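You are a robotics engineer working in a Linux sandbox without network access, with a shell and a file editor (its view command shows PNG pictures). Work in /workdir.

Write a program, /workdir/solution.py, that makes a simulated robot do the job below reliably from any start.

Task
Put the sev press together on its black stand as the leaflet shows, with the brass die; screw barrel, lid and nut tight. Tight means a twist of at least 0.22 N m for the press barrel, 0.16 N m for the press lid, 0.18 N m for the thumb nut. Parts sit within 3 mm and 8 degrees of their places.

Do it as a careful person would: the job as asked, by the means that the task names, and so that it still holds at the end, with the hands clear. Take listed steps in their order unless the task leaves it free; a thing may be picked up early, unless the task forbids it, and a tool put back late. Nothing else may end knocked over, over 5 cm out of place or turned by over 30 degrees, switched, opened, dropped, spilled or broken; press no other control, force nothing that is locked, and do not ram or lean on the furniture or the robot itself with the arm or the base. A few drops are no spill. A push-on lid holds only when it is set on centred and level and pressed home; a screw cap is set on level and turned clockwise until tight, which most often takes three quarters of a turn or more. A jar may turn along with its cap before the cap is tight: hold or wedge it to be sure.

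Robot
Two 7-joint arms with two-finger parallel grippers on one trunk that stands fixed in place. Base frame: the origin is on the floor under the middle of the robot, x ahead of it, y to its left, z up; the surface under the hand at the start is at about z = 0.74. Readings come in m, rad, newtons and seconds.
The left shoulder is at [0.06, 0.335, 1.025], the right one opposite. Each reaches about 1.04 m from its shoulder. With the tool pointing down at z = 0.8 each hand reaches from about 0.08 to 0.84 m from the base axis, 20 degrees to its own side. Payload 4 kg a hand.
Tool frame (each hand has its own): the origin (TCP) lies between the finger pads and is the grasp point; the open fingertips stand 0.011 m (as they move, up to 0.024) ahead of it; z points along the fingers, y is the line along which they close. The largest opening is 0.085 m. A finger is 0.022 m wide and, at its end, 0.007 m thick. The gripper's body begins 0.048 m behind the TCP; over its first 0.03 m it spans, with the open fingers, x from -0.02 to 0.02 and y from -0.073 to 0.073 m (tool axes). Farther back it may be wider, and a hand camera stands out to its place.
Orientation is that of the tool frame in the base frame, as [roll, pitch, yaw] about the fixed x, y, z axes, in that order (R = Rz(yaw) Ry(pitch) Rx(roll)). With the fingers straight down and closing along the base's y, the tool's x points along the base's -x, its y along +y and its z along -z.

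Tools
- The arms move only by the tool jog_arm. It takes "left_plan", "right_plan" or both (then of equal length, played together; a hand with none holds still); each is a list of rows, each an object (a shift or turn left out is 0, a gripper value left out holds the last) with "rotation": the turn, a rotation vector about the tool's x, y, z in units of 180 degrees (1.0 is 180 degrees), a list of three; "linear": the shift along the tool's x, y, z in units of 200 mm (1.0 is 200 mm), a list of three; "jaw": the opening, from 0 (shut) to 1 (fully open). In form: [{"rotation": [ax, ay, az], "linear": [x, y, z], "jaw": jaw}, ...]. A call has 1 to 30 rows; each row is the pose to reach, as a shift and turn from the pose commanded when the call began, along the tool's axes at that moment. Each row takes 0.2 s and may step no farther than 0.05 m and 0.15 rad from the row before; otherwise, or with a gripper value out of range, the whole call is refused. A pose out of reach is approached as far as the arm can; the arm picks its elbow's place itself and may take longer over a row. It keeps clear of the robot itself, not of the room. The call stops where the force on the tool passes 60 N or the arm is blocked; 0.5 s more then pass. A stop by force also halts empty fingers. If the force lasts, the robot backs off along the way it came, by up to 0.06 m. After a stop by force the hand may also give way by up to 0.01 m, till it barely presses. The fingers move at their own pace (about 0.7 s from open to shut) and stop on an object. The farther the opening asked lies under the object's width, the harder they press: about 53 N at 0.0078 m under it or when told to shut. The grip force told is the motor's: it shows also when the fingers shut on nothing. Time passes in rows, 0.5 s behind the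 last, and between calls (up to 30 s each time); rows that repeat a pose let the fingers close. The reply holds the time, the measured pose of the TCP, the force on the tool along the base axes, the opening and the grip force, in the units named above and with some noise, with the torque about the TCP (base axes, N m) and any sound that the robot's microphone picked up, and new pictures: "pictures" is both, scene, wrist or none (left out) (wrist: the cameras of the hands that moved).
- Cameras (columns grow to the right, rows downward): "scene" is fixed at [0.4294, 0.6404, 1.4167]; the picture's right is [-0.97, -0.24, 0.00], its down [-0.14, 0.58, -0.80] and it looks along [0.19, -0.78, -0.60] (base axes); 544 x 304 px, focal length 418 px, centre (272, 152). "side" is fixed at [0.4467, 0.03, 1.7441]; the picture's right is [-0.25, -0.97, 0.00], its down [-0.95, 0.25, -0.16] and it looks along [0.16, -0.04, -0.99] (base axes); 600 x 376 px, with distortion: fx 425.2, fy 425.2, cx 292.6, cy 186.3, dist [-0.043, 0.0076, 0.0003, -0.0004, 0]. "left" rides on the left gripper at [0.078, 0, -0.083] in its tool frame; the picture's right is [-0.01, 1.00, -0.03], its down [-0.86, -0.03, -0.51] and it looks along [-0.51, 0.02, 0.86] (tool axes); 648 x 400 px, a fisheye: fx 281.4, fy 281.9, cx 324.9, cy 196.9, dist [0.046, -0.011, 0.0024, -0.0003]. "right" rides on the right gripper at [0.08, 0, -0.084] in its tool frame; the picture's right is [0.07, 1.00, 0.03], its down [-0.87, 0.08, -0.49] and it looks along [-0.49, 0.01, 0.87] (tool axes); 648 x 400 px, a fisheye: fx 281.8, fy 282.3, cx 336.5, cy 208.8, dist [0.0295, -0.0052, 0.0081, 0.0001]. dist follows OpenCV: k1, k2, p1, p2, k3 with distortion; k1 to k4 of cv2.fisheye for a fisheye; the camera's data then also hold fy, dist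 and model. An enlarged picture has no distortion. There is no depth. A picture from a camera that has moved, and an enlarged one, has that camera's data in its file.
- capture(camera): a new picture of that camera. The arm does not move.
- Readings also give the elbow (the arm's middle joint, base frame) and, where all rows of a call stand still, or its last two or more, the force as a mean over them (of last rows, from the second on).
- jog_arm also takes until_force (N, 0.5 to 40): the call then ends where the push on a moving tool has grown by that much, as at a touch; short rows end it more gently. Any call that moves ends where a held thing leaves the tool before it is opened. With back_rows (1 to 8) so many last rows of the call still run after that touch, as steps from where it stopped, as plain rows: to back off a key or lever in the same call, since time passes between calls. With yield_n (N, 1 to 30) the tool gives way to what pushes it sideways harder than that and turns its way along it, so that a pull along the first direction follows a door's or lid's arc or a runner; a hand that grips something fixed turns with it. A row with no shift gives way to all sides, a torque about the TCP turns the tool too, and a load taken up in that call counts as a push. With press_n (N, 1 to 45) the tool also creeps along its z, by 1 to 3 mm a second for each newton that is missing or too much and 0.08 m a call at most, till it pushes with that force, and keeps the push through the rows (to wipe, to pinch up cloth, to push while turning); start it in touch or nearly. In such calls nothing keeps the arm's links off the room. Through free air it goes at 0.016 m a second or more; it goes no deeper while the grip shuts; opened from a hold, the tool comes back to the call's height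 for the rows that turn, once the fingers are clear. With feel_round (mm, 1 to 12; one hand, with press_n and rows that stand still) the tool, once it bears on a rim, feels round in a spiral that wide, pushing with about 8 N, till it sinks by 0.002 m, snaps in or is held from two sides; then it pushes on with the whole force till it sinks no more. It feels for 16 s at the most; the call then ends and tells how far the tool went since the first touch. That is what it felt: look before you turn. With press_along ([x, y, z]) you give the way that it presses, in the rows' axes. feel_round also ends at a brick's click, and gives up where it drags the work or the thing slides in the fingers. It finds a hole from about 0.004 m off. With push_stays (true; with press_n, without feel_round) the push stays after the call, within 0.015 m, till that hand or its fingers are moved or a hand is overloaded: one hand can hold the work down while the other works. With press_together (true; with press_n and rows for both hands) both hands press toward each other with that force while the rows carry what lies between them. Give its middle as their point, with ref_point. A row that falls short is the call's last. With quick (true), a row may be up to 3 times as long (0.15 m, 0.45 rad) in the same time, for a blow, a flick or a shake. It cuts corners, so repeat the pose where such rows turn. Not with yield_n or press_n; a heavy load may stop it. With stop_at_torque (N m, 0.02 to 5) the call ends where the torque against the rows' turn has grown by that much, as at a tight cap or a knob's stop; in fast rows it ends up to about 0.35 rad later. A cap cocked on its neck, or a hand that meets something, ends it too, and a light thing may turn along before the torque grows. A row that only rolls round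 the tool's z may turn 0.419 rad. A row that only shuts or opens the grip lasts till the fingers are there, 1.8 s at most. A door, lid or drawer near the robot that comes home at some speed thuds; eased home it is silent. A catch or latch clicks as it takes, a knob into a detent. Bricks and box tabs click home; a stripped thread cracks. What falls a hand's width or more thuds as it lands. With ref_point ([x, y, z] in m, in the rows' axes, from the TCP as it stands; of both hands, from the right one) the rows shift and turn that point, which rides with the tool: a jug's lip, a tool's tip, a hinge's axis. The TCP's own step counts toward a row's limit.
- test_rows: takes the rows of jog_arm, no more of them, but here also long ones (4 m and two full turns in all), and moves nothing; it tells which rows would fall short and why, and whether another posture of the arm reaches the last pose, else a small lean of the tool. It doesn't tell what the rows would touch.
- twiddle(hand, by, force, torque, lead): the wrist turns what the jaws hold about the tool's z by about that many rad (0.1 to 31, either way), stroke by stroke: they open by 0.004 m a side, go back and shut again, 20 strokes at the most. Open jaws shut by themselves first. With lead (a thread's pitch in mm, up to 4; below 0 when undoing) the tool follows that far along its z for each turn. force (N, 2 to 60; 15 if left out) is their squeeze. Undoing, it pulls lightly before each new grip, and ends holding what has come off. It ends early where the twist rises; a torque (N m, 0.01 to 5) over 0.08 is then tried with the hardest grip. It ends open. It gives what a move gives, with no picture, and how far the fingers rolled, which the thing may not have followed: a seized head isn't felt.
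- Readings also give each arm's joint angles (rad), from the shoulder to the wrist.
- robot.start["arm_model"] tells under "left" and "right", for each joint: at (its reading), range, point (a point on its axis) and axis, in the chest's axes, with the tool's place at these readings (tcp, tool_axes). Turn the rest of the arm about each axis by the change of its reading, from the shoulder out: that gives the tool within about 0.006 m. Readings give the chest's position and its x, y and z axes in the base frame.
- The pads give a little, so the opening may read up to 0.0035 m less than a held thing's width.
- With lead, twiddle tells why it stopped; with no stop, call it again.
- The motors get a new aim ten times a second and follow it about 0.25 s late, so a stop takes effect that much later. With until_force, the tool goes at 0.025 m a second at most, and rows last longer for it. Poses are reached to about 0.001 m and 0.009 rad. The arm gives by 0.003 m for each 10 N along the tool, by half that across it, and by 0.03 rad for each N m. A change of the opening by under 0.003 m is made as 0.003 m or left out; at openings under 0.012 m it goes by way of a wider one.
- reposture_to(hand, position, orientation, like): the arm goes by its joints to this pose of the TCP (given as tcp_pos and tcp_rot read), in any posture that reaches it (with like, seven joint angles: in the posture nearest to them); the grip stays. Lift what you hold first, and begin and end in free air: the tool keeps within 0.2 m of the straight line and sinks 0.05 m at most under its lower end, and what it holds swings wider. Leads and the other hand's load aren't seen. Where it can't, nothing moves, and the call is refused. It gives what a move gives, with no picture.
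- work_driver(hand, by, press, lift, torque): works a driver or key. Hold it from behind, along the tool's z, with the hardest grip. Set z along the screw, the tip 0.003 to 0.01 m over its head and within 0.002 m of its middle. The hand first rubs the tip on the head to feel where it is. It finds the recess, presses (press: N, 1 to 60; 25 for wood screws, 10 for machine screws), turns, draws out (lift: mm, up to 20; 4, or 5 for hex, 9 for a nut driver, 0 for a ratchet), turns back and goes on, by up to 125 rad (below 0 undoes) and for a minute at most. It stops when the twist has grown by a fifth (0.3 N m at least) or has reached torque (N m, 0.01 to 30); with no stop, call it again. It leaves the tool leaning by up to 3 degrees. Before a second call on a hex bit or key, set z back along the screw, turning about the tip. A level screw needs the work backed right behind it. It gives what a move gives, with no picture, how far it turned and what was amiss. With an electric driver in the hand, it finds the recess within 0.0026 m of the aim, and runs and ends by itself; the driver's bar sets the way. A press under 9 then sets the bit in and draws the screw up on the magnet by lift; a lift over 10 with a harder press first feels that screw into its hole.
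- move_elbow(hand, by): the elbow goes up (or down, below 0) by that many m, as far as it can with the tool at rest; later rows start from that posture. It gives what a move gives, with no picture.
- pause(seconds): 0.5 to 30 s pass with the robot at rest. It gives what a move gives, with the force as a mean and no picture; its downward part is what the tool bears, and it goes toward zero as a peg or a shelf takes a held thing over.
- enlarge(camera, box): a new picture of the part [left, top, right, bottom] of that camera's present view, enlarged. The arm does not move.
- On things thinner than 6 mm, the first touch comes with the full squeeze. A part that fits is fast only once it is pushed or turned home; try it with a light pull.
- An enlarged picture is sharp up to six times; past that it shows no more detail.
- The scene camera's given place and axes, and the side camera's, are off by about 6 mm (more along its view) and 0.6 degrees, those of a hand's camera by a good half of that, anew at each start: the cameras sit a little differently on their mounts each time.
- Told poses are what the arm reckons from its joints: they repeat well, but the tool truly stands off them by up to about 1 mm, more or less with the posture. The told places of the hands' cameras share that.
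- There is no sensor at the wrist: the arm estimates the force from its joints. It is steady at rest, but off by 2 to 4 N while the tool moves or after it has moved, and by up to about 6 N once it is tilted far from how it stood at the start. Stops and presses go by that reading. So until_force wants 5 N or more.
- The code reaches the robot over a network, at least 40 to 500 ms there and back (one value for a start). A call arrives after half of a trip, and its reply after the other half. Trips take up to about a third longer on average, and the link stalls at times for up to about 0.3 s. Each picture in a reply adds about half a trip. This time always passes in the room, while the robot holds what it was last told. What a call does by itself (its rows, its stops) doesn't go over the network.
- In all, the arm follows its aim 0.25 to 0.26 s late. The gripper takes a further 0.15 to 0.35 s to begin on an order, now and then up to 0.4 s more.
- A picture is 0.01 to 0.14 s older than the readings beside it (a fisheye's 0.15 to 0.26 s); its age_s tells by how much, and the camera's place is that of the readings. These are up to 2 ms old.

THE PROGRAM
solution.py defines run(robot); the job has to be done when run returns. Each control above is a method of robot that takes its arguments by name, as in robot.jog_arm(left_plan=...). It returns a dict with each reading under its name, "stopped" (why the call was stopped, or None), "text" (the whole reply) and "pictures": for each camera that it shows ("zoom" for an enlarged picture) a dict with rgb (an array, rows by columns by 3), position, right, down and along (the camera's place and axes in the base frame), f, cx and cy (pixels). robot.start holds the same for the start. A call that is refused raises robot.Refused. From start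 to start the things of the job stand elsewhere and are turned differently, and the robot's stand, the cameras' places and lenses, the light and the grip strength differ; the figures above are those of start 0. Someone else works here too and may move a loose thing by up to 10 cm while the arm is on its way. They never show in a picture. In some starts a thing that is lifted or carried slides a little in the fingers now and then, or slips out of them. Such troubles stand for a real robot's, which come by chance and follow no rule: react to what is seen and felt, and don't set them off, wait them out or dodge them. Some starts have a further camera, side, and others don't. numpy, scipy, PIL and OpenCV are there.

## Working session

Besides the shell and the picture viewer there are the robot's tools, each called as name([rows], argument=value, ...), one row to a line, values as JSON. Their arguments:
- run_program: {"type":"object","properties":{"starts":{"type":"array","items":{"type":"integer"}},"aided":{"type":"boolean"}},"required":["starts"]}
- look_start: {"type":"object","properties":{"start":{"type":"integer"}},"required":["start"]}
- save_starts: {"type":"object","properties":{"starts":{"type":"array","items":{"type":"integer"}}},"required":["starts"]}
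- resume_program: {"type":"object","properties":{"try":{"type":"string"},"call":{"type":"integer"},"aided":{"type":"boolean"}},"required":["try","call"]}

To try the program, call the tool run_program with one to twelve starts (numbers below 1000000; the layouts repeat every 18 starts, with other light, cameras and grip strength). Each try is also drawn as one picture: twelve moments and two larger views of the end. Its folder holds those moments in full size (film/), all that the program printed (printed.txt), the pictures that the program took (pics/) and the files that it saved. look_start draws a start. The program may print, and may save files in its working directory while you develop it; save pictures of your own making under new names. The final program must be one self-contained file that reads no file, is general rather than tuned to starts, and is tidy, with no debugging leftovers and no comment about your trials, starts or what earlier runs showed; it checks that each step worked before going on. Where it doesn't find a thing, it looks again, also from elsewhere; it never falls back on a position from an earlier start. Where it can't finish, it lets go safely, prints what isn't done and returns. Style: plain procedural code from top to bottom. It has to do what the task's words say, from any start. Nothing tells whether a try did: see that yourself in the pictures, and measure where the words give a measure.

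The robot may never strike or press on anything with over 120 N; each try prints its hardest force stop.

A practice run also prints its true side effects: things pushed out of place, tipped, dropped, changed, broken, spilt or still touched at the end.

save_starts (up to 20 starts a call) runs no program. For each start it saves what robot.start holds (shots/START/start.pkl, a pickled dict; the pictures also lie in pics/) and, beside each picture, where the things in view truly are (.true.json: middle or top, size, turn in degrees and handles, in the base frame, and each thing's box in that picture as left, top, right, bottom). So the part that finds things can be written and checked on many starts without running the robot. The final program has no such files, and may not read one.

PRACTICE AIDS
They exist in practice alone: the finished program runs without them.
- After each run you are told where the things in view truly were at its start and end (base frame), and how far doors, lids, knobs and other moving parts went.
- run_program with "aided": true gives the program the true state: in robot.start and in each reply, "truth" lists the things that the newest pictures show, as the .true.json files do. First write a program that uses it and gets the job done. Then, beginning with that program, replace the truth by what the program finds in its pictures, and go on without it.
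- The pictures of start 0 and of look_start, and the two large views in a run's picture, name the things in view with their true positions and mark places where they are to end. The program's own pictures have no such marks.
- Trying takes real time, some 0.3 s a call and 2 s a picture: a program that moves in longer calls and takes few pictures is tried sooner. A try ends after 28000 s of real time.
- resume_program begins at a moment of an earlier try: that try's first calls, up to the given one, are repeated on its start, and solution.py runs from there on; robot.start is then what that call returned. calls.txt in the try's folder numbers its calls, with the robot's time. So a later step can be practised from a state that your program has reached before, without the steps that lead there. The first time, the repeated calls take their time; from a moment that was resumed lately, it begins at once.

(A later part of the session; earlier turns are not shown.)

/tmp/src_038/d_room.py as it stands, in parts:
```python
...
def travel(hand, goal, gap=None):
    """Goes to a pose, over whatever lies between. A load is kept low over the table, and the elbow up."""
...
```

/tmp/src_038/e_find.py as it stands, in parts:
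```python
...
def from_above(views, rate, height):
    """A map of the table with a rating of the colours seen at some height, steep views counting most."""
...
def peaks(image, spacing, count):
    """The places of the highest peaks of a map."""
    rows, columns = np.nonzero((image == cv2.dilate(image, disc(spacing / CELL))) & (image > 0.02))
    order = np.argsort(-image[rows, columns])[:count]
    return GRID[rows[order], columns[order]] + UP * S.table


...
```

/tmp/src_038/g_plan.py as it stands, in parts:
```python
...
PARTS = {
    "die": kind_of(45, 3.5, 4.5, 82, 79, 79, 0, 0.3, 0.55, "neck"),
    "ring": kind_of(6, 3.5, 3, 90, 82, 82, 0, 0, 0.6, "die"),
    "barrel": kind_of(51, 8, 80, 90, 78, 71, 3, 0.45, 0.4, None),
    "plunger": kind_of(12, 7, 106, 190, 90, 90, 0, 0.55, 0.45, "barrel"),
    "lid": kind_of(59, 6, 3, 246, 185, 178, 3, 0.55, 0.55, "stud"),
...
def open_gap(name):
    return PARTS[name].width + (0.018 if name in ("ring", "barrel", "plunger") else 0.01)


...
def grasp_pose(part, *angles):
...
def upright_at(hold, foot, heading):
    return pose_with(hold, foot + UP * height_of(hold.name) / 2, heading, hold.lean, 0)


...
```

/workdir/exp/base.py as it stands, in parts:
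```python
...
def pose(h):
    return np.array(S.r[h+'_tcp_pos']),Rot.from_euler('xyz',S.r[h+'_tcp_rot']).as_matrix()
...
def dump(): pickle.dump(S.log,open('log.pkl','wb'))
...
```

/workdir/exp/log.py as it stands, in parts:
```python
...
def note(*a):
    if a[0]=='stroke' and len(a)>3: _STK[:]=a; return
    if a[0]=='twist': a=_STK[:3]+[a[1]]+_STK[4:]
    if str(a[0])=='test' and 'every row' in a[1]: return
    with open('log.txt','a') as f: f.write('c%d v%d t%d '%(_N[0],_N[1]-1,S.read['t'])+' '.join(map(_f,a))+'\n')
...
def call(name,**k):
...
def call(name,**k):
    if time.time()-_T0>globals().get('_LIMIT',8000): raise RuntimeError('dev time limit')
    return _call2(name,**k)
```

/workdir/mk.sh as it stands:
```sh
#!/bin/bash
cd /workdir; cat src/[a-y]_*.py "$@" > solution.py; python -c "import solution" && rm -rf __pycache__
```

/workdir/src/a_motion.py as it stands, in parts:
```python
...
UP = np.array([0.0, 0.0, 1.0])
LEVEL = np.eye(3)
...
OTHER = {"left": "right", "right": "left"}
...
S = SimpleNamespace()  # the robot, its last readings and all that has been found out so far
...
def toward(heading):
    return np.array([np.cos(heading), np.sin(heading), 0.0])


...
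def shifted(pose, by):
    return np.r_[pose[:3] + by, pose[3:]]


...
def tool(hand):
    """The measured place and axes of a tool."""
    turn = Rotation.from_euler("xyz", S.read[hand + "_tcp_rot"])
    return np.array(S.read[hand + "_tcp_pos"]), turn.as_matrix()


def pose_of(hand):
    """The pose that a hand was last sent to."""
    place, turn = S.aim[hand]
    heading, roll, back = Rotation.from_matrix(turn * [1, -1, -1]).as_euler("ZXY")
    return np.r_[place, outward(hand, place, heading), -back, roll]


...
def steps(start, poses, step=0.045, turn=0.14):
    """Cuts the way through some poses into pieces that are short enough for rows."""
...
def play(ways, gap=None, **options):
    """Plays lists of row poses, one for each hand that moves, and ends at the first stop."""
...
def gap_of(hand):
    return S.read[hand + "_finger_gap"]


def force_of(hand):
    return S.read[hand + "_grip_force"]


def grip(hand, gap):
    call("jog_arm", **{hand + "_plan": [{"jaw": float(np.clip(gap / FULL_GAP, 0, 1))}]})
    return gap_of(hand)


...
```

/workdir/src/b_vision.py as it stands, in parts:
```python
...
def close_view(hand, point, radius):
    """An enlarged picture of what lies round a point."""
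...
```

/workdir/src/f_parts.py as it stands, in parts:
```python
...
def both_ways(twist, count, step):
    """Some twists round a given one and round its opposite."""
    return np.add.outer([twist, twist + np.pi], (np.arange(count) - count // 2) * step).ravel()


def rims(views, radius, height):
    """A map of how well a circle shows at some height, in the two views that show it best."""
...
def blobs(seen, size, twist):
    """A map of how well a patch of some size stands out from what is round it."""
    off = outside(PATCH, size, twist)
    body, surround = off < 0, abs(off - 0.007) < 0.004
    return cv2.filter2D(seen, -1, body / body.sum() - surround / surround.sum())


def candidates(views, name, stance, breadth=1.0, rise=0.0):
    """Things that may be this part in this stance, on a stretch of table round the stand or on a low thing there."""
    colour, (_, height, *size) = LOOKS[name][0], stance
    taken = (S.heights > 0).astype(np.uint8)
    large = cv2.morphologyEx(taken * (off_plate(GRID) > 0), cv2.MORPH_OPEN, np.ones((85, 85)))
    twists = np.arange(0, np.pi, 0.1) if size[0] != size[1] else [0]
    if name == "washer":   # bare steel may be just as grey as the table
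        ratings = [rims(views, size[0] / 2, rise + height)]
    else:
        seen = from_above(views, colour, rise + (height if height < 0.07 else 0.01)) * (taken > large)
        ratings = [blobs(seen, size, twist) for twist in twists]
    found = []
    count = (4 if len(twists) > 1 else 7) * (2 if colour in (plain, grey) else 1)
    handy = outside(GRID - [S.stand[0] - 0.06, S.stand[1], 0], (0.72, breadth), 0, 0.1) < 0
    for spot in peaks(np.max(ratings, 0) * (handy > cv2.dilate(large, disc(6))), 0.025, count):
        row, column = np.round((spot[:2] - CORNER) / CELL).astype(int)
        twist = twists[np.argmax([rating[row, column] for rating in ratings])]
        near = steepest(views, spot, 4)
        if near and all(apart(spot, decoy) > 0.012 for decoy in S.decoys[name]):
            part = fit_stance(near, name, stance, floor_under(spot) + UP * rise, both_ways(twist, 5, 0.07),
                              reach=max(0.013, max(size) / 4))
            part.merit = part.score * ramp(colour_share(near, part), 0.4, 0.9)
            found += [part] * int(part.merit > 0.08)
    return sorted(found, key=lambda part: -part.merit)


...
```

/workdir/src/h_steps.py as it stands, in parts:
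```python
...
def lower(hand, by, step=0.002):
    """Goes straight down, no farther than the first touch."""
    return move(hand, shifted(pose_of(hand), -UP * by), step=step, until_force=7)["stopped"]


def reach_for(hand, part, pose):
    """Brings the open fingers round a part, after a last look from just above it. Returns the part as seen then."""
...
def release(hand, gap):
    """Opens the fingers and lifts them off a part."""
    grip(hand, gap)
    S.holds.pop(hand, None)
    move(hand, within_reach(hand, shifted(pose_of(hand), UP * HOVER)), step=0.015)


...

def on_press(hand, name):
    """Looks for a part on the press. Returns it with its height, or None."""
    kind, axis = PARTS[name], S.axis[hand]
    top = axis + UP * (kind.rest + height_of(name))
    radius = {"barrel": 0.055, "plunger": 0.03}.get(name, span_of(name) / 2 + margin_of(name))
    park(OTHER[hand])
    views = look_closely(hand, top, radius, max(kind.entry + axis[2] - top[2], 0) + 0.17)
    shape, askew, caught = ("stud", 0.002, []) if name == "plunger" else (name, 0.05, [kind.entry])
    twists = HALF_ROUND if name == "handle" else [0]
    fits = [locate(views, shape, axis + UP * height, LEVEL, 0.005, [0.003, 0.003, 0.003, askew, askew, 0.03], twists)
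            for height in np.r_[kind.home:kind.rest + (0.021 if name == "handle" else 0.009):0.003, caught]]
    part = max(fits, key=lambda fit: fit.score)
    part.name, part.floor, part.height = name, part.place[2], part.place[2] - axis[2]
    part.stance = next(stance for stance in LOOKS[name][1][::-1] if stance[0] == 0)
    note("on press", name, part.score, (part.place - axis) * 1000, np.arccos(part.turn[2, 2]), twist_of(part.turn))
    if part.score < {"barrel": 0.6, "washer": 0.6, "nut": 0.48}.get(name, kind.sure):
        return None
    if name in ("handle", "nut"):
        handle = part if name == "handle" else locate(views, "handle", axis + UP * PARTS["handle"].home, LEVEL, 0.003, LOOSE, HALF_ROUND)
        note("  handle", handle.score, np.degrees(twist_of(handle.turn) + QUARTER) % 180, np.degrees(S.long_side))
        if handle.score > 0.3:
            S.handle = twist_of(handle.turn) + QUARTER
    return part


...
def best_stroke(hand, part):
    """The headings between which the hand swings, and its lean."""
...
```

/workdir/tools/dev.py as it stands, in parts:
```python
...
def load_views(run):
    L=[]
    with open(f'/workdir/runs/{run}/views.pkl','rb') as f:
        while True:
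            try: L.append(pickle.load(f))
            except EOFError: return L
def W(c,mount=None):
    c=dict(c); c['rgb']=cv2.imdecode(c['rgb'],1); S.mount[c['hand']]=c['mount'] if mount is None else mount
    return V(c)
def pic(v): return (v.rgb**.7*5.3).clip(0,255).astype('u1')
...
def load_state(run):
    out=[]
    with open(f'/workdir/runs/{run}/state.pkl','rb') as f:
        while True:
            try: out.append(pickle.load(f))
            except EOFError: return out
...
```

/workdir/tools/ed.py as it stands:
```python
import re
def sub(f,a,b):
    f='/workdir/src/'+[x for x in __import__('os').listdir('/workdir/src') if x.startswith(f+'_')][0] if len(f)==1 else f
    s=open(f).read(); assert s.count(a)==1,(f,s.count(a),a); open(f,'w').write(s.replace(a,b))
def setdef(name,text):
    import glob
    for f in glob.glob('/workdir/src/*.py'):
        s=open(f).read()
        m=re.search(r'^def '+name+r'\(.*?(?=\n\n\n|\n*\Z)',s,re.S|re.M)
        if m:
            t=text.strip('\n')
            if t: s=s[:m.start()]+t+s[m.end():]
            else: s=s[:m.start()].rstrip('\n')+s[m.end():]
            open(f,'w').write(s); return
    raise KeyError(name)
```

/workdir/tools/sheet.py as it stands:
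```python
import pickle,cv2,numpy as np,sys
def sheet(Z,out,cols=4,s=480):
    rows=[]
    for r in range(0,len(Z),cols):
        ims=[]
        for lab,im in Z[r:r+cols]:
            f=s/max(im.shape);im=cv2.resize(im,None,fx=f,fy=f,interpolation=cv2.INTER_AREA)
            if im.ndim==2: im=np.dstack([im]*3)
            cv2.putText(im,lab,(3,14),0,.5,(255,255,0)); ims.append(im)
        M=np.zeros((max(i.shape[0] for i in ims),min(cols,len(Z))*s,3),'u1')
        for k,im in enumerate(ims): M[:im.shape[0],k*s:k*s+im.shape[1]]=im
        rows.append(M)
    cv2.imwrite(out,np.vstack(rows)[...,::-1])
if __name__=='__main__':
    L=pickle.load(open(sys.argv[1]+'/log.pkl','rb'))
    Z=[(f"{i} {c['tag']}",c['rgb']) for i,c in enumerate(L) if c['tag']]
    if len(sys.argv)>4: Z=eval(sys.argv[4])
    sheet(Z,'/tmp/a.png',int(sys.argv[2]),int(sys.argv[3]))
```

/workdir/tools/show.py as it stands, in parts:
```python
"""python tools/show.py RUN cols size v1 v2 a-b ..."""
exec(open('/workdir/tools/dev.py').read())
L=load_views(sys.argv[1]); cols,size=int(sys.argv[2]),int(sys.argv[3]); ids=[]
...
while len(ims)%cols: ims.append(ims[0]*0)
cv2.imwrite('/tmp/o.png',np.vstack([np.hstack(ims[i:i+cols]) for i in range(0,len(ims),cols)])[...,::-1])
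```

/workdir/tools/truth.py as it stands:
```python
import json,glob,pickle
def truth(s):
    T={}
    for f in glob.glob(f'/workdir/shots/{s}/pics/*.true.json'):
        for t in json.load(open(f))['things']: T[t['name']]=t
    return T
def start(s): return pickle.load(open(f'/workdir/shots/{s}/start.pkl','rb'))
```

```bash
cd /workdir && python - <<'E'
exec(open('tools/ed.py').read())
sub('f','''    if name == "washer":   # bare steel may be just as grey as the table
        ratings = [rims(views, size[0] / 2, rise + height)]
    else:
        seen = from_above(views, colour, rise + (height if height < 0.07 else 0.01)) * (taken > large)
        ratings = [blobs(seen, size, twist) for twist in twists]
''','''    rating, best_twist = 0, np.zeros(taken.shape)
    if name == "washer":   # bare steel may be just as grey as the table
        rating = rims(views, size[0] / 2, rise + height)
    else:
        seen = from_above(views, colour, rise + (height if height < 0.07 else 0.01)) * (taken > large)
        for twist in twists:
            blob = blobs(seen, size, twist)
            best_twist[blob > rating] = twist
            rating = np.maximum(rating, blob)
''')
sub('f','peaks(np.max(ratings, 0) * (handy','peaks(rating * (handy')
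sub('f','''        twist = twists[np.argmax([rating[row, column] for rating in ratings])]
''','')
sub('f','both_ways(twist, 5, 0.07)','both_ways(best_twist[row, column], 5, 0.07)')
E
python /tmp/t41.py | tail -9
cat > exp/nut.py <<'E'

_slide_on=slide_on; _ASK=[1]
def slide_on(hand,heading):
    hold=S.holds[hand]
    if hold.name=='ring' and _ASK:
        _ASK.pop(); a=S.read['t']*7; off=toward(a)*(.005+.005*(a%1))
        travel(hand,upright_at(hold,S.axis[hand]+UP*.12+off,heading)); lower(hand,.026); note('ASKEW',off*1000); return
    _slide_on(hand,heading)
_screw=screw
def screw(hand,part):
    if part.name!='nut': return _screw(hand,part)
    name, kind, axis, other = part.name, PARTS[part.name], S.axis[hand], OTHER[hand]
    part.place = axis + UP * (kind.rest if part.height > kind.rest - 0.003 else max(part.height, kind.home))
    part.turn = LEVEL
    first, last, lean = best_stroke(hand, part)
    part = reach_for(hand, part, grasp_pose(part, (first + last) / 2, lean))
    part.place[2] = axis[2] + kind.home - 0.0012
    lead=kind.pitch/(2*np.pi); st=SimpleNamespace(turned=0,squeeze=.004)
    def pose_at(heading): return shifted(grasp_pose(part, heading, lean), UP * lead * (heading - last))
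    def wrench(): return np.array([[S.read[w+"_torque"][2], np.cross(tool(w)[0] - part.place, S.read[w + "_ft_force"])[2]] for w in (hand,other)]).ravel()
    def stroke(tag,force,rows=17,look=True,**k):
        play({hand: [pose_at(pose[3]) for pose in steps(pose_of(hand), [pose_at(first)] * 2)]})
        grip(hand, kind.width - (.012 if force>60 else st.squeeze))
        if force<=60: st.squeeze=np.clip(st.squeeze*force/max(force_of(hand),3),.002,.012)
        play({hand: [pose_at(heading) for heading in np.linspace(first, last, rows+1)[1:]]},**k)
        st.turned+=first-last; w=wrench(); F=force_of(hand); g=gap_of(hand)
        if look: call('pause',seconds=1); w2=wrench()
        grip(hand, kind.width + 0.011)
        if look:
            call('pause',seconds=1); w0=wrench(); close_view(hand,part.place,.07)
            note('EXP',tag,round(st.turned),F,g,(w-w0).round(2),(w2-w0).round(2),*[_TRUTH.get(n,{}).get('yaw') for n in('nut','plunger','handle','washer')],_TRUTH.get('nut',{}).get('foot_top_z'),_TRUTH.get('handle',{}).get('tilt'))
    while st.turned<33: stroke('run',22,look=False)
    while st.turned<47: stroke('run',22)
    grip(other,.026)
    for _ in range(5): stroke('loose',22)
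    for _ in range(3): stroke('quick',22,6,quick=True)
    for _ in range(2): stroke('slow',22,60)
    for _ in range(2): stroke('same',22)
    st.squeeze=min(st.squeeze*35/22,.012)
    for _ in range(3): stroke('35',35)
    for _ in range(2): stroke('max',99)
    release(hand, open_gap(name))
E
./mk.sh exp/log.py exp/nut.py; rm -rf runs/0[12]*/pics runs/03[0-6]*/pics
```

```text
room 351 peak MB; now 329
handle 351 peak MB; now 331
[np.float64(0.85)]
washer 359 peak MB; now 313
[np.float64(0.93), np.float64(0.51), np.float64(0.24), np.float64(0.21), np.float64(0.13), np.float64(0.09)]
nut 359 peak MB; now 337
[np.float64(0.83), np.float64(0.79)]
barrel 359 peak MB; now 339
[]
```

run_program(starts=[130,126,127,118,111,125,123], aided=true)

```text
start 130: the program ran to its end; ended at 736 s after 358 calls; force stops 0; side effects: none; picture: runs/040_start130/film.png
truly, at the start (base frame, m): fine sev die middle [0.36, 0.159, 0.739], turned 157.0 degrees; sealing ring middle [0.5, 0.04, 0.738], turned 4.0 degrees; press plunger middle [0.428, -0.09, 0.812], turned 168.0 degrees; rubber buffer middle [0.593, -0.166, 0.741], turned 14.0 degrees; press handle middle [0.76, -0.185, 0.743], turned -43.0 degrees; steel washer middle [0.609, -0.035, 0.749], turned 91.0 degrees; press barrel middle [0.529, 0.197, 0.762], turned -138.0 degrees; press lid middle [0.438, 0.088, 0.743], turned 165.0 degrees; thumb nut middle [0.712, 0.222, 0.74], turned 59.0 degrees; star die middle [0.57, 0.312, 0.739], turned -104.0 degrees; ribbon die middle [0.515, 0.425, 0.739], turned -139.0 degrees; washer rest middle [0.606, -0.031, 0.741], turned -102.0 degrees; narrow spacer middle [0.639, 0.453, 0.74], turned -134.0 degrees; wide spacer middle [0.557, 0.528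, 0.746], turned -104.0 degrees
truly, at the end (base frame, m): fine sev die middle [0.627, 0.096, 0.818], turned 136.0 degrees; sealing ring middle [0.641, 0.096, 0.821], turned -2.0 degrees; press plunger middle [0.428, -0.09, 0.812], turned 168.0 degrees; rubber buffer middle [0.593, -0.166, 0.741], turned 14.0 degrees; press handle middle [0.76, -0.185, 0.743], turned -43.0 degrees; steel washer middle [0.609, -0.035, 0.749], turned 91.0 degrees; press barrel middle [0.529, 0.197, 0.762], turned -138.0 degrees; press lid middle [0.438, 0.088, 0.743], turned 165.0 degrees; thumb nut middle [0.712, 0.222, 0.74], turned 59.0 degrees; ribbon die middle [0.515, 0.425, 0.739], turned -139.0 degrees; star die middle [0.57, 0.312, 0.739], turned -104.0 degrees; wide spacer middle [0.557, 0.528, 0.746], turned -104.0 degrees; narrow spacer middle [0.639, 0.453, 0.74], turned -134.0 degrees; end collar middle [0.513, 0.573, 0.738], turned -81.0 degrees; washer rest middle [0.606, -0.031, 0.741], turned -102.0 degrees; narrow spacer middle [0.621, 0.562, 0.74], turned -47.0 degrees
the ring did not stay on the press; trying again
Not done: ring, barrel, plunger, lid, buffer, handle, washer, nut (the ring is nowhere to be seen).

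start 126: the program ran to its end; ended at 2401 s after 1450 calls; force stops 0; side effects: none; picture: runs/040_start126/film.png
truly, at the start (base frame, m): fine sev die middle [0.563, 0.061, 0.745], turned -4.0 degrees; sealing ring middle [0.779, -0.19, 0.744], turned 43.0 degrees; press plunger middle [0.579, -0.04, 0.818], turned 28.0 degrees; rubber buffer middle [0.504, -0.128, 0.747], turned -121.0 degrees; press handle middle [0.676, -0.208, 0.749], turned 25.0 degrees; steel washer middle [0.813, 0.058, 0.755], turned -103.0 degrees; press barrel middle [0.745, 0.163, 0.769], turned 156.0 degrees; press lid middle [0.581, -0.195, 0.749], turned -12.0 degrees; thumb nut middle [0.64, 0.054, 0.746], turned -4.0 degrees; star die middle [0.581, 0.133, 0.745], turned -91.0 degrees; ribbon die middle [0.591, 0.273, 0.745], turned -54.0 degrees
truly, at the end (base frame, m): fine sev die middle [0.691, -0.06, 0.824], turned -56.0 degrees; sealing ring middle [0.68, -0.06, 0.828], turned -2.0 degrees; press plunger middle [0.374, -0.094, 0.818], turned 36.0 degrees; rubber buffer middle [0.504, -0.128, 0.747], turned -121.0 degrees; press handle middle [0.676, -0.208, 0.749], turned 25.0 degrees; steel washer middle [0.813, 0.058, 0.755], turned -103.0 degrees; press barrel middle [0.436, 0.174, 0.769], turned -169.0 degrees; press lid middle [0.581, -0.195, 0.749], turned -12.0 degrees; thumb nut middle [0.64, 0.054, 0.746], turned -4.0 degrees; ribbon die middle [0.591, 0.273, 0.745], turned -54.0 degrees; star die middle [0.581, 0.133, 0.745], turned -91.0 degrees; wide spacer middle [0.633, 0.376, 0.752], turned -109.0 degrees; narrow spacer middle [0.691, 0.331, 0.746], turned -97.0 degrees; end collar middle [0.609, 0.456, 0.744], turned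 -82.0 degrees; narrow spacer middle [0.718, 0.413, 0.746], turned -86.0 degrees; knurled nut middle [0.772, 0.292, 0.746], turned -68.0 degrees
the ring did not stay on the press; trying again
there is no way to take the ring; trying again
there is no way to take the ring; trying again
the ring is no longer where it was; trying again
there is no way to take the ring; trying again
the ring is no longer where it was; trying again
there is no way to take the ring; trying again
the ring is no longer where it was; trying again
there is no way to take the ring; trying again
the ring is no longer where it was; trying again
there is no way to take the ring; trying again
the fingers did not close on the ring; trying again
there is no way to take the ring; trying again
the barrel would not go on; trying again
the barrel would not go on; trying again
the ring has been knocked out of its place; trying again
Not done: ring, barrel, plunger, lid, buffer, handle, washer, nut (there is no way to take the ring).

start 127: the program ran to its end; ended at 782 s after 401 calls; force stops 0; side effects: none; picture: runs/040_start127/film.png
truly, at the start (base frame, m): fine sev die middle [0.758, -0.184, 0.745], turned 122.0 degrees; sealing ring middle [0.497, 0.084, 0.744], turned 13.0 degrees; press plunger middle [0.673, -0.12, 0.818], turned 163.0 degrees; rubber buffer middle [0.569, 0.005, 0.747], turned 135.0 degrees; press handle middle [0.505, -0.278, 0.749], turned 168.0 degrees; steel washer middle [0.463, -0.015, 0.755], turned 128.0 degrees; press barrel middle [0.713, 0.239, 0.768], turned -176.0 degrees; press lid middle [0.57, 0.147, 0.749], turned -175.0 degrees; thumb nut middle [0.789, 0.003, 0.746], turned -177.0 degrees; washer rest middle [0.468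, -0.012, 0.747], turned -49.0 degrees; star die middle [0.543, 0.256, 0.745], turned -106.0 degrees; ribbon die middle [0.568, 0.324, 0.745], turned -49.0 degrees
truly, at the end (base frame, m): fine sev die middle [0.667, 0.061, 0.824], turned 156.0 degrees; sealing ring middle [0.653, 0.057, 0.827], turned 1.0 degrees; press plunger middle [0.673, -0.12, 0.818], turned 163.0 degrees; rubber buffer middle [0.569, 0.005, 0.747], turned 135.0 degrees; press handle middle [0.505, -0.278, 0.749], turned 168.0 degrees; steel washer middle [0.463, -0.015, 0.755], turned 128.0 degrees; press barrel middle [0.713, 0.239, 0.768], turned -176.0 degrees; press lid middle [0.57, 0.147, 0.749], turned -175.0 degrees; thumb nut middle [0.789, 0.003, 0.746], turned -177.0 degrees; wide spacer middle [0.535, 0.418, 0.752], turned -95.0 degrees; ribbon die middle [0.568, 0.324, 0.745], turned -49.0 degrees; star die middle [0.543, 0.256, 0.745], turned -106.0 degrees; narrow spacer middle [0.619, 0.447, 0.746], turned -45.0 degrees; washer rest middle [0.468, -0.012, 0.747], turned -49.0 degrees; end collar middle [0.576, 0.567, 0.744], turned -50.0 degrees; narrow spacer middle [0.634, 0.537, 0.746], turned -76.0 degrees
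the ring did not stay on the press; trying again
the fingers did not close on the ring; trying again
Not done: ring, barrel, plunger, lid, buffer, handle, washer, nut (the ring is nowhere to be seen).

start 118: the program ran to its end; ended at 1123 s after 534 calls; force stops 0; side effects: none; picture: runs/040_start118/film.png
truly, at the start (base frame, m): fine sev die middle [0.702, 0.356, 0.75], turned 172.0 degrees; sealing ring middle [0.618, 0.11, 0.748], turned -4.0 degrees; press plunger middle [0.557, -0.208, 0.822], turned 21.0 degrees; rubber buffer middle [0.56, -0.055, 0.751], turned 133.0 degrees; press handle middle [0.496, 0.177, 0.753], turned 47.0 degrees; steel washer middle [0.75, 0.209, 0.759], turned 75.0 degrees; press barrel middle [0.748, -0.087, 0.773], turned -56.0 degrees; press lid middle [0.632, -0.051, 0.753], turned 119.0 degrees; thumb nut middle [0.502, -0.133, 0.75], turned 150.0 degrees; star die middle [0.627, 0.212, 0.75], turned -148.0 degrees; ribbon die middle [0.591, 0.296, 0.75], turned -63.0 degrees
truly, at the end (base frame, m): fine sev die middle [0.701, 0.059, 0.829], turned 132.0 degrees; sealing ring middle [0.699, 0.07, 0.832], turned 47.0 degrees; press plunger middle [0.557, -0.208, 0.822], turned 21.0 degrees; rubber buffer middle [0.56, -0.055, 0.751], turned 133.0 degrees; press handle middle [0.496, 0.177, 0.753], turned 47.0 degrees; steel washer middle [0.75, 0.209, 0.759], turned 75.0 degrees; press barrel middle [0.748, -0.087, 0.773], turned -56.0 degrees; press lid middle [0.632, -0.051, 0.753], turned 119.0 degrees; thumb nut middle [0.502, -0.133, 0.75], turned 150.0 degrees; ribbon die middle [0.591, 0.296, 0.75], turned -63.0 degrees; wide spacer middle [0.581, 0.483, 0.756], turned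 -144.0 degrees; star die middle [0.627, 0.212, 0.75], turned -148.0 degrees; narrow spacer middle [0.656, 0.5, 0.75], turned -61.0 degrees; end collar middle [0.582, 0.578, 0.748], turned -102.0 degrees; narrow spacer middle [0.716, 0.446, 0.75], turned -43.0 degrees; end collar middle [0.64, 0.577, 0.748], turned -110.0 degrees
the ring did not stay on the press; trying again
a part has slipped out of the fingers; trying again
the fingers missed the ring; trying again
Not done: ring, barrel, plunger, lid, buffer, handle, washer, nut (the ring is nowhere to be seen).

start 111: the program ran to its end; ended at 718 s after 334 calls; force stops 0; side effects: none; picture: runs/040_start111/film.png
truly, at the start (base frame, m): fine sev die middle [0.457, -0.198, 0.744], turned -30.0 degrees; sealing ring middle [0.482, 0.077, 0.743], turned -146.0 degrees; press plunger middle [0.522, -0.288, 0.817], turned 155.0 degrees; rubber buffer middle [0.656, -0.326, 0.746], turned -65.0 degrees; press handle middle [0.656, -0.168, 0.748], turned -90.0 degrees; steel washer middle [0.662, 0.323, 0.754], turned -56.0 degrees; press barrel middle [0.693, 0.169, 0.768], turned 129.0 degrees; press lid middle [0.497, -0.095, 0.748], turned -123.0 degrees; thumb nut middle [0.468, 0.153, 0.745], turned 156.0 degrees; star die middle [0.525, 0.206, 0.744], turned -148.0 degrees; ribbon die middle [0.511, 0.288, 0.744], turned -77.0 degrees; wide spacer middle [0.537, 0.4, 0.751], turned -151.0 degrees; washer rest middle [0.662, 0.323, 0.746], turned -56.0 degrees
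truly, at the end (base frame, m): fine sev die middle [0.667, 0.005, 0.823], turned 64.0 degrees; sealing ring middle [0.656, 0.001, 0.826], turned -89.0 degrees; press plunger middle [0.522, -0.288, 0.817], turned 155.0 degrees; rubber buffer middle [0.656, -0.326, 0.746], turned -65.0 degrees; press handle middle [0.656, -0.168, 0.748], turned -90.0 degrees; steel washer middle [0.662, 0.323, 0.754], turned -56.0 degrees; press barrel middle [0.693, 0.169, 0.768], turned 129.0 degrees; press lid middle [0.497, -0.095, 0.748], turned -123.0 degrees; thumb nut middle [0.468, 0.153, 0.745], turned 156.0 degrees; ribbon die middle [0.511, 0.288, 0.744], turned -77.0 degrees; wide spacer middle [0.537, 0.4, 0.751], turned -151.0 degrees; star die middle [0.525, 0.206, 0.744], turned -148.0 degrees; washer rest middle [0.662, 0.323, 0.746], turned -56.0 degrees; narrow spacer middle [0.634, 0.417, 0.745], turned -81.0 degrees; end collar middle [0.552, 0.489, 0.743], turned -82.0 degrees; narrow spacer middle [0.641, 0.47, 0.745], turned -97.0 degrees
the ring did not stay on the press; trying again
Not done: ring, barrel, plunger, lid, buffer, handle, washer, nut (the ring is nowhere to be seen).

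start 125: the program ran to its end; ended at 1014 s after 525 calls; force stops 0; side effects: none; picture: runs/040_start125/film.png
truly, at the start (base frame, m): fine sev die middle [0.538, -0.244, 0.741], turned 110.0 degrees; sealing ring middle [0.493, 0.21, 0.74], turned 108.0 degrees; press plunger middle [0.496, -0.079, 0.814], turned -138.0 degrees; rubber buffer middle [0.382, 0.261, 0.743], turned -154.0 degrees; press handle middle [0.407, 0.11, 0.745], turned 172.0 degrees; steel washer middle [0.613, 0.007, 0.751], turned -50.0 degrees; press barrel middle [0.798, 0.375, 0.764], turned 118.0 degrees; press lid middle [0.656, 0.305, 0.745], turned -143.0 degrees; thumb nut middle [0.545, 0.03, 0.742], turned -145.0 degrees; star die middle [0.596, 0.355, 0.741], turned -101.0 degrees; ribbon die middle [0.479, 0.426, 0.741], turned -97.0 degrees; washer rest middle [0.613, 0.007, 0.743], turned -46.0 degrees
truly, at the end (base frame, m): fine sev die middle [0.661, 0.133, 0.82], turned 95.0 degrees; sealing ring middle [0.671, 0.127, 0.823], turned 97.0 degrees; press plunger middle [0.496, -0.079, 0.814], turned -138.0 degrees; rubber buffer middle [0.382, 0.261, 0.743], turned -154.0 degrees; press handle middle [0.407, 0.11, 0.745], turned 172.0 degrees; steel washer middle [0.613, 0.007, 0.751], turned -50.0 degrees; press barrel middle [0.503, 0.215, 0.764], turned 25.0 degrees; press lid middle [0.656, 0.305, 0.745], turned -143.0 degrees; thumb nut middle [0.545, 0.03, 0.742], turned -145.0 degrees; ribbon die middle [0.479, 0.426, 0.741], turned -97.0 degrees; wide spacer middle [0.513, 0.553, 0.748], turned -92.0 degrees; star die middle [0.596, 0.355, 0.741], turned -101.0 degrees; narrow spacer middle [0.597, 0.551, 0.742], turned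 -100.0 degrees; end collar middle [0.545, 0.624, 0.74], turned -55.0 degrees; washer rest middle [0.613, 0.007, 0.743], turned -46.0 degrees; knurled nut middle [0.693, 0.502, 0.741], turned -82.0 degrees
the ring did not stay on the press; trying again
the barrel would not go on; trying again
the ring has been knocked out of its place; trying again
Not done: ring, barrel, plunger, lid, buffer, handle, washer, nut (the ring is nowhere to be seen).

start 123: the program ran to its end; ended at 2879 s after 1375 calls; force stops 0; side effects: none; picture: runs/040_start123/film.png
truly, at the start (base frame, m): fine sev die middle [0.687, -0.19, 0.744], turned 6.0 degrees; sealing ring middle [0.786, 0.074, 0.743], turned -44.0 degrees; press plunger middle [0.598, -0.113, 0.817], turned 1.0 degrees; rubber buffer middle [0.513, -0.158, 0.746], turned -76.0 degrees; press handle middle [0.474, 0.05, 0.748], turned 123.0 degrees; steel washer middle [0.786, -0.185, 0.754], turned -73.0 degrees; press barrel middle [0.753, 0.207, 0.768], turned -133.0 degrees; press lid middle [0.656, 0.238, 0.748], turned -112.0 degrees; thumb nut middle [0.675, 0.096, 0.745], turned -37.0 degrees; ribbon die middle [0.536, 0.297, 0.744], turned -113.0 degrees; star die middle [0.583, 0.202, 0.744], turned -92.0 degrees; wide spacer middle [0.565, 0.427, 0.751], turned -45.0 degrees; narrow spacer middle [0.633, 0.356, 0.745], turned -43.0 degrees; end collar middle [0.533, 0.487, 0.743], turned -144.0 degrees; knurled nut middle [0.729, 0.362, 0.744], turned -96.0 degrees; narrow spacer middle [0.621, 0.504, 0.745], turned -48.0 degrees
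truly, at the end (base frame, m): fine sev die middle [0.673, -0.016, 0.823], turned -32.0 degrees; sealing ring middle [0.673, -0.016, 0.825], turned 174.0 degrees; press plunger middle [0.674, -0.015, 0.907], turned 72.0 degrees; rubber buffer middle [0.673, -0.015, 0.942], turned -107.0 degrees; press handle middle [0.674, -0.015, 0.963], turned 90.0 degrees; steel washer middle [0.674, -0.015, 0.972], turned -72.0 degrees; press barrel middle [0.673, -0.016, 0.869], turned 13.0 degrees; press lid middle [0.673, -0.016, 0.926], turned 37.0 degrees; thumb nut middle [0.674, -0.015, 0.979], turned 168.0 degrees; ribbon die middle [0.536, 0.297, 0.744], turned -113.0 degrees; star die middle [0.583, 0.202, 0.744], turned -92.0 degrees; wide spacer middle [0.565, 0.427, 0.751], turned -45.0 degrees; narrow spacer middle [0.633, 0.356, 0.745], turned -43.0 degrees; end collar middle [0.533, 0.487, 0.743], turned -144.0 degrees; narrow spacer middle [0.621, 0.504, 0.745], turned -48.0 degrees; knurled nut middle [0.729, 0.362, 0.744], turned -96.0 degrees
a part has slipped out of the fingers; trying again
the ring did not stay on the press; trying again
a part has slipped out of the fingers; trying again
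The press is together, with barrel, lid and nut tight.
```

```bash
cd /workdir; for s in 130 125 118; do echo "== $s"; sed -n '/ASKEW/,$p' runs/040_start$s/log.txt | grep -E "ASKEW|true ring|on press|inspect ring|leaning|TROUBLE|snatch|  gap|last look ring" | cut -c1-130 | head -26; done; grep EXP runs/040_start123/log.txt | cut -d' ' -f5- | cut -c1-150
```

```text
== 130
c121 v58 t281 ASKEW [9.22 2.31 0]
c126 v59 t286    true ring [0.639, 0.098, 0.822] 39 17
c129 v60 t288 on press ring 0.4648 [2.45 1.37 80.51] 0.0362 0.0002
c150 v61 t322    true ring [0.641, 0.099, 0.821] 37 10
c153 v62 t325 on press ring 0.4427 [3.87 1.65 82.13] 0.0235 -0.0001
c153 v62 t325 TROUBLE the ring did not stay on the press
c163 v64 t349 on press ring 0.4549 [2.87 0.41 81.67] 0.0358 0.0002
c185 v65 t383    true ring [0.641, 0.096, 0.821] 36 -2
c188 v66 t386 on press ring 0.447 [3.2 0.22 80.61] 0.0206 -0
c208 v78 t445 inspect ring [0.2014] 0 [0.5947 0.0495 0.7455] -0.0004 0.0485
c208 v78 t445 leaning 0.2064 0.9206 0.1431 [0.595 0.0496 0.7507]
c226 v82 t478 inspect ring [0.1148] 0 [0.6356 0.1407 0.7447] 0.0006 0.0384
c226 v82 t478 leaning 0.2439 0.2083 1.425 [0.6303 0.1475 0.7707]
c238 v86 t493 inspect ring [0.2808] 0 [0.6344 0.096 0.8101] -0 1
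c238 v86 t493 leaning 0.4908 -14.55 0.5667 [0.6365 0.097 0.8246]
c257 v98 t548 inspect ring [0.1896] 0 [0.5945 0.0488 0.7452] -0.0004 0.0576
c257 v98 t548 leaning 0.1969 0.9097 0.3349 [0.5945 0.0476 0.7547]
c274 v102 t575 inspect ring [0.2187] 0 [0.6591 0.1423 0.7456] -0 0.0856
c274 v102 t575 leaning 0.2243 0.9277 0.099 [0.6591 0.1432 0.7496]
c286 v106 t590 inspect ring [0.3148] 0 [0.6344 0.0958 0.8103] 0.0001 0.9998
c286 v106 t590 leaning 0.4906 17.62 0.569 [0.6363 0.0959 0.8252]
c299 v116 t635 inspect ring [0.1164] 0 [0.651 0.7249 0.7376] -0 0.7183
c299 v116 t635 leaning 0.3402 -0.2048 0.9883 [0.6341 0.7145 0.7595]
c305 v118 t647 inspect ring [0.1511] 0 [0.6157 0.7256 0.7549] -0.0005 0.9429
c305 v118 t647 leaning 0.2239 0.4013 0.9944 [0.6299 0.7291 0.7806]
c311 v120 t656 inspect ring [0.1619] 0 [0.6179 0.7275 0.7481] 0 0.9357
== 125
c115 v58 t255 ASKEW [3.45 -4.91 0]
c121 v59 t260    true ring [0.667, 0.129, 0.826] 22 102
c125 v60 t264 on press ring 0.4733 [0.92 -1.09 84.26] 0.0149 0.0001
c152 v61 t304    true ring [0.666, 0.129, 0.826] 20 102
c156 v62 t308 on press ring 0.4878 [0.86 -1.52 82.6] 0.0335 0.0002
c156 v62 t308 TROUBLE the ring did not stay on the press
c166 v64 t331 on press ring 0.6144 [0.93 -2 81.51] 0.0215 0
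c265 v80 t480 TROUBLE the barrel would not go on
c286 v82 t524 on press barrel 0.304 [2.18 2.68 70.7] 0.0022 0
c310 v94 t594 on press ring 0.4336 [2.12 -0.09 87.77] 0.0186 0.0001
c318 v96 t614 on press ring 0.4874 [3.29 -2.67 81.41] 0.0528 -0.0007
c318 v96 t614 TROUBLE the ring has been knocked out of its place
c325 v97 t632    true ring [0.671, 0.127, 0.823] 38 95
c328 v98 t634 on press ring 0.4926 [2.72 -3.67 81.01] 0.0089 -0.0001
c352 v99 t669    true ring [0.671, 0.127, 0.823] 38 97
c355 v100 t671 on press ring 0.4873 [1.28 -0.08 81.43] 0.041 0.0002
c374 v112 t725 inspect ring [0.1713] 0 [0.632 0.0856 0.7468] -0.0002 0
c374 v112 t725 leaning 0.2157 0.5364 1.2 [0.6347 0.0762 0.771]
c390 v116 t749 inspect ring [0.0967] 0 [0.663 0.1786 0.7486] -0.0002 0.0007
c390 v116 t749 leaning 0.0164 0.1982 0.9826 [0.6659 0.1681 0.7701]
c404 v120 t765 inspect ring [0.1195] 0 [0.6658 0.134 0.8103] 0 0.7057
c404 v120 t765 leaning 0.3457 -0.5924 0.557 [0.6667 0.1298 0.8277]
c424 v132 t833 inspect ring [0.1552] 0 [0.6325 0.0867 0.7483] -0.0001 0
c424 v132 t833 leaning 0.2119 0.553 1.204 [0.6299 0.0762 0.7708]
c439 v136 t855 inspect ring [0.0856] 0 [0.6604 0.1779 0.7459] 0.0004 0.0038
c439 v136 t855 leaning 0.0194 0.1974 0.9776 [0.6646 0.1679 0.7699]
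== 118
c119 v58 t292 ASKEW [-5.32 3.73 0]
c125 v59 t299    true ring [0.694, 0.068, 0.832] 39 13
c128 v60 t302 on press ring 0.5475 [-2.05 2.97 80.87] 0.0198 0.0003
c150 v61 t339    true ring [0.694, 0.068, 0.832] 39 12
c153 v62 t342 on press ring 0.5174 [-2.07 3.16 81.09] 0.023 -0
c153 v62 t342 TROUBLE the ring did not stay on the press
c163 v64 t363 on press ring 0.4721 [-1.41 1.1 87.47] 0.0286 -0.0001
c184 v65 t398    true ring [0.71, 0.069, 0.832] 38 38
c187 v66 t401 on press ring 0.4789 [-0.41 -1.57 89.65] 0.0083 -0
c207 v78 t461 inspect ring [0.2109] 0 [0.6681 0.0168 0.7563] 0.0001 0.0106
c207 v78 t461 leaning 0.2648 0.3324 1.208 [0.6687 0.0043 0.7805]
c223 v82 t488 inspect ring [0.1139] 0 [0.7102 0.1031 0.7565] 0.0002 0.0538
c223 v82 t488 leaning 0.1999 0.3307 1.402 [0.7016 0.1104 0.7819]
c235 v86 t504 inspect ring [0.3791] 0 [0.7057 0.0637 0.8202] 0.0003 0.9654
c235 v86 t504 leaning 0.8409 10.4 0.5861 [0.7092 0.068 0.831]
c235 v86 t504 snatch ring left 2.745 [0.69 0.06 0.87 2.18 -0.6 0] 0.012 0.0929
c243 v86 t527   gap 0.0032 4.5
c244 v86 t530 TROUBLE a part has slipped out of the fingers
c253 v87 t555    true ring [0.701, 0.07, 0.832] 37 39
c256 v88 t557 on press ring 0.4879 [-1.68 2.66 81.57] 0.0451 -0.0004
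c282 v89 t599    true ring [0.7, 0.07, 0.832] 38 39
c285 v90 t602 on press ring 0.493 [-1.73 1.41 84.71] 0.0075 0.0001
c303 v102 t657 inspect ring [0.2034] 0 [0.6685 0.0145 0.7575] -0 0.0206
c303 v102 t657 leaning 0.2676 0.262 1.203 [0.6718 0.0043 0.78]
c319 v106 t685 inspect ring [0.0999] 0 [0.7127 0.1035 0.7549] 0 0.045
c319 v106 t685 leaning 0.0382 0.2732 0.9858 [0.7001 0.0904 0.7783]
run 35 22.5 0.028 [-0.01 -0.01 0.1 -0.09] [-0.04 -0.02 0.12 -0.12] 139 82 91 -53 [0.974, 0.986] 0
run 37 22.6 0.028 [-0.17 -0.03 0.15 -0.11] [-0.13 -0.03 0.16 -0.09] 48 82 91 -53 [0.974, 0.986] 0
run 38 23.3 0.0277 [0.1 -0.02 -0.08 -0.14] [0.04 -0.02 -0.01 -0.13] -44 81 91 -54 [0.974, 0.986] 0
run 40 21.8 0.028 [0.3 -0.02 -0.04 -0.15] [0.23 -0.03 0.01 -0.14] -99 81 91 -55 [0.974, 0.986] 0
run 42 27.6 0.028 [0.31 -0.03 -0.24 -0.21] [0.25 -0.02 -0.15 -0.16] -128 80 91 -56 [0.973, 0.986] 0
run 43 21.3 0.028 [0.33 -0.03 0.02 -0.15] [0.29 -0.03 0.05 -0.14] -128 80 91 -56 [0.973, 0.986] 0
run 45 22.3 0.028 [0.47 -0.01 -0.06 -0.18] [0.37 -0.01 0.05 -0.15] -129 80 91 -57 [0.973, 0.986] 0
run 46 22.8 0.028 [0.2 -0.03 -0.14 -0.2] [0.07 -0.02 -0.07 -0.17] -130 80 91 -58 [0.973, 0.986] 0
run 48 18.9 0.028 [0.42 -0.01 -0.01 -0.15] [0.33 -0.01 0.05 -0.12] -130 80 91 -58 [0.973, 0.986] 0
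loose 50 23.9 0.0272 [0.22 -0.02 0.04 -0.28] [0.21 -0.02 0.05 -0.24] -138 79 90 -59 [0.973, 0.985] 0
loose 51 18 0.0272 [0.1 -0.01 -0.08 -0.19] [0.07 -0.01 -0.08 -0.16] -139 79 91 -60 [0.973, 0.985] 0
loose 53 21 0.0272 [0.21 -0.01 -0.05 -0.19] [0.19 -0.01 -0.05 -0.18] -140 78 90 -61 [0.973, 0.985] 0
loose 54 16.1 0.026 [0.26 0.01 0.1 -0.23] [0.21 0 0.11 -0.19] -141 79 91 -61 [0.973, 0.985] 0
loose 56 15 0.0255 [0.28 0.01 -0.01 -0.2] [0.3 0.01 -0.01 -0.2] -143 79 91 -62 [0.973, 0.985] 0
quick 58 24.2 0.0272 [0.14 -0.01 0.09 -0.17] [0.12 -0 0.08 -0.14] -144 78 90 -63 [0.973, 0.985] 0
quick 59 14 0.0249 [-0.02 0.02 0.01 -0.17] [0.01 0.02 0 -0.16] -152 79 91 -63 [0.973, 0.985] 0
quick 61 25.9 0.0272 [0.2 0.01 0.04 0.01] [0.19 0 0.03 -0] -152 79 91 -63 [0.973, 0.985] 0
slow 62 20.3 0.0277 [0.19 0.01 0 -0.22] [0.14 0.01 0.03 -0.16] -155 78 90 -64 [0.973, 0.985] 0
slow 64 22.7 0.028 [0.61 0 0.1 -0.32] [0.57 0 0.08 -0.3] -158 78 91 -65 [0.973, 0.985] 0
same 66 20.1 0.0277 [0.32 -0 0.01 -0.3] [0.28 -0.01 0.02 -0.28] -159 78 91 -66 [0.973, 0.985] 0
same 67 0 0.0272 [-0.24 -0.01 0.08 0] [0 -0 0 -0] -160 78 91 -67 [0.973, 0.985] 0
35 69 17.8 0.0244 [0 0.05 0.11 -0.18] [-0.12 0.04 0.06 -0.01] 173 77 89 -69 [0.973, 0.985] 0
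run 35 23.2 0.0272 [0.45 -0 -0.58 -0.16] [0.34 0 -0.43 -0.13] 174 78 91 -68 [0.974, 0.986] 0
run 37 20.2 0.0272 [0.27 -0 -0.31 -0.14] [0.16 -0 -0.21 -0.11] 174 78 91 -68 [0.974, 0.986] 0
run 38 26.7 0.0272 [0.64 -0 -0.32 -0.02] [0.53 -0 -0.22 -0.01] 174 78 91 -68 [0.974, 0.986] 0
run 40 17.8 0.0272 [0.26 -0 -0.33 -0.1] [0.28 0 -0.37 -0.03] 174 78 91 -68 [0.974, 0.986] 0
run 42 26.2 0.0272 [0.46 -0 -0.35 -0.07] [0.34 0 -0.29 -0.02] 174 78 91 -68 [0.974, 0.986] 0
run 43 18.5 0.0272 [0.35 -0 -0.25 -0.07] [0.27 0 -0.2 -0.03] 174 79 91 -68 [0.974, 0.986] 0
run 45 26.1 0.0272 [0.46 -0.01 -0.41 -0.11] [0.34 -0.01 -0.3 -0.06] 174 78 91 -68 [0.974, 0.986] 0
run 46 23 0.0272 [0.52 -0.01 -0.43 -0.16] [0.4 -0.01 -0.36 -0.14] 174 78 91 -68 [0.974, 0.986] 0
run 48 22.3 0.0272 [0.45 -0.01 -0.22 -0.07] [0.35 -0 -0.17 -0.04] 174 78 91 -68 [0.974, 0.986] 0
loose 50 22.9 0.0272 [0.27 -0.02 0 -0.18] [0.29 -0.01 -0.01 -0.18] 172 76 89 -70 [0.973, 0.985] 0
loose 51 23 0.0272 [0.25 -0.01 -0.04 -0.16] [0.2 0 -0.04 -0.14] 172 76 90 -70 [0.973, 0.985] 0
loose 53 23.2 0.0272 [0.24 -0.01 -0.07 -0.19] [0.23 -0 -0.06 -0.18] 171 76 90 -70 [0.973, 0.985] 0
loose 54 22.6 0.0272 [0.36 -0.01 -0.01 -0.16] [0.3 -0 -0.02 -0.14] 170 74 89 -71 [0.973, 0.985] 0
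loose 56 24.8 0.0272 [0.12 -0.01 0.07 -0.12] [0.13 -0.01 0.05 -0.13] 171 75 90 -70 [0.973, 0.985] 0
quick 58 19.1 0.0272 [-0.02 -0.01 0.01 -0.14] [-0.04 -0.01 -0.01 -0.16] 171 76 90 -70 [0.973, 0.985] 0
quick 59 23.6 0.0272 [0.33 -0 -0.02 -0.16] [0.36 -0 0.01 -0.15] 171 75 90 -70 [0.973, 0.985] 0
quick 61 23.1 0.0272 [0.16 -0.01 -0.03 -0.15] [0.16 -0.01 -0.01 -0.11] 171 76 90 -70 [0.973, 0.985] 0
slow 62 20.7 0.0272 [0.16 -0.01 -0.08 -0.19] [0.14 -0 -0.08 -0.19] 171 75 90 -70 [0.973, 0.985] 0
slow 64 28.1 0.0272 [0.11 -0.01 -0.04 -0.18] [0.07 -0 -0.05 -0.19] 170 74 90 -70 [0.973, 0.985] 0
same 66 18.3 0.0272 [0.32 -0 0.09 -0.08] [0.29 -0 0.09 -0.08] 170 74 89 -71 [0.973, 0.985] 0
same 67 23.4 0.0272 [0.18 -0.01 -0.01 -0.14] [0.2 -0 -0.02 -0.17] 170 75 90 -70 [0.973, 0.985] 0
35 69 39.2 0.0272 [0.35 -0.01 0.06 -0.15] [0.36 -0.01 0.06 -0.14] 170 74 90 -70 [0.973, 0.985] 0
35 70 42.3 0.0277 [0.26 -0.01 -0.06 -0.37] [0.09 -0.01 -0.05 -0.19] 169 74 90 -71 [0.973, 0.985] 0
35 72 29.4 0.0255 [0.51 0.04 0.02 -0.41] [0.51 0.04 0.03 -0.38] 168 72 89 -72 [0.973, 0.985] 0
max 74 48.6 0.0277 [0.47 -0.01 0.04 -0.4] [0.4 -0.01 0.09 -0.28] 168 73 90 -71 [0.973, 0.985] 0
max 75 44.7 0.0272 [0.45 -0 -0.03 -0.47] [0.45 -0 -0.01 -0.44] 168 72 90 -72 [0.973, 0.985] 0
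```

```bash
cd /workdir && cat > /tmp/t42.py <<'E'
exec(open('/workdir/tools/dev.py').read())
ims=[]; C=[]
for run in [f'040_start{s}' for s in (130,126,127,118,111,125,123)]+['039_start123','039_start120','039_start121','039_start122','039_start124','039_start128']:
    L=load_views(run); st=load_state(run)[0][2]; k=0
    for i in range(len(L)-1):
        c,d=L[i],L[i+1]
        if 'on_press' in c['tag'] and 'on_press' in d['tag'] and len(c['built']) in (1,) and 'ring' in c['truth'] and (not C or C[-1][:2]!=(run,i-1)):
            C.append((run,i,[c,d],st)); k+=1
            if k<=2 and run[:3]=='040':
                im=cv2.resize(pic(W(c)),(300,300)); t=c['truth']['ring']
                cv2.putText(im,f"{run[-3:]} v{i} tilt {t['tilt']}",(3,14),0,.5,(255,255,0),1); ims.append(im)
pickle.dump(C,open('/tmp/ringcases.pkl','wb')); print(len(C))
while len(ims)%5: ims.append(ims[0]*0)
cv2.imwrite('/tmp/o.png',np.vstack([np.hstack(ims[i:i+5]) for i in range(0,len(ims),5)])[...,::-1])
E
python /tmp/t42.py
```

```text
76
```

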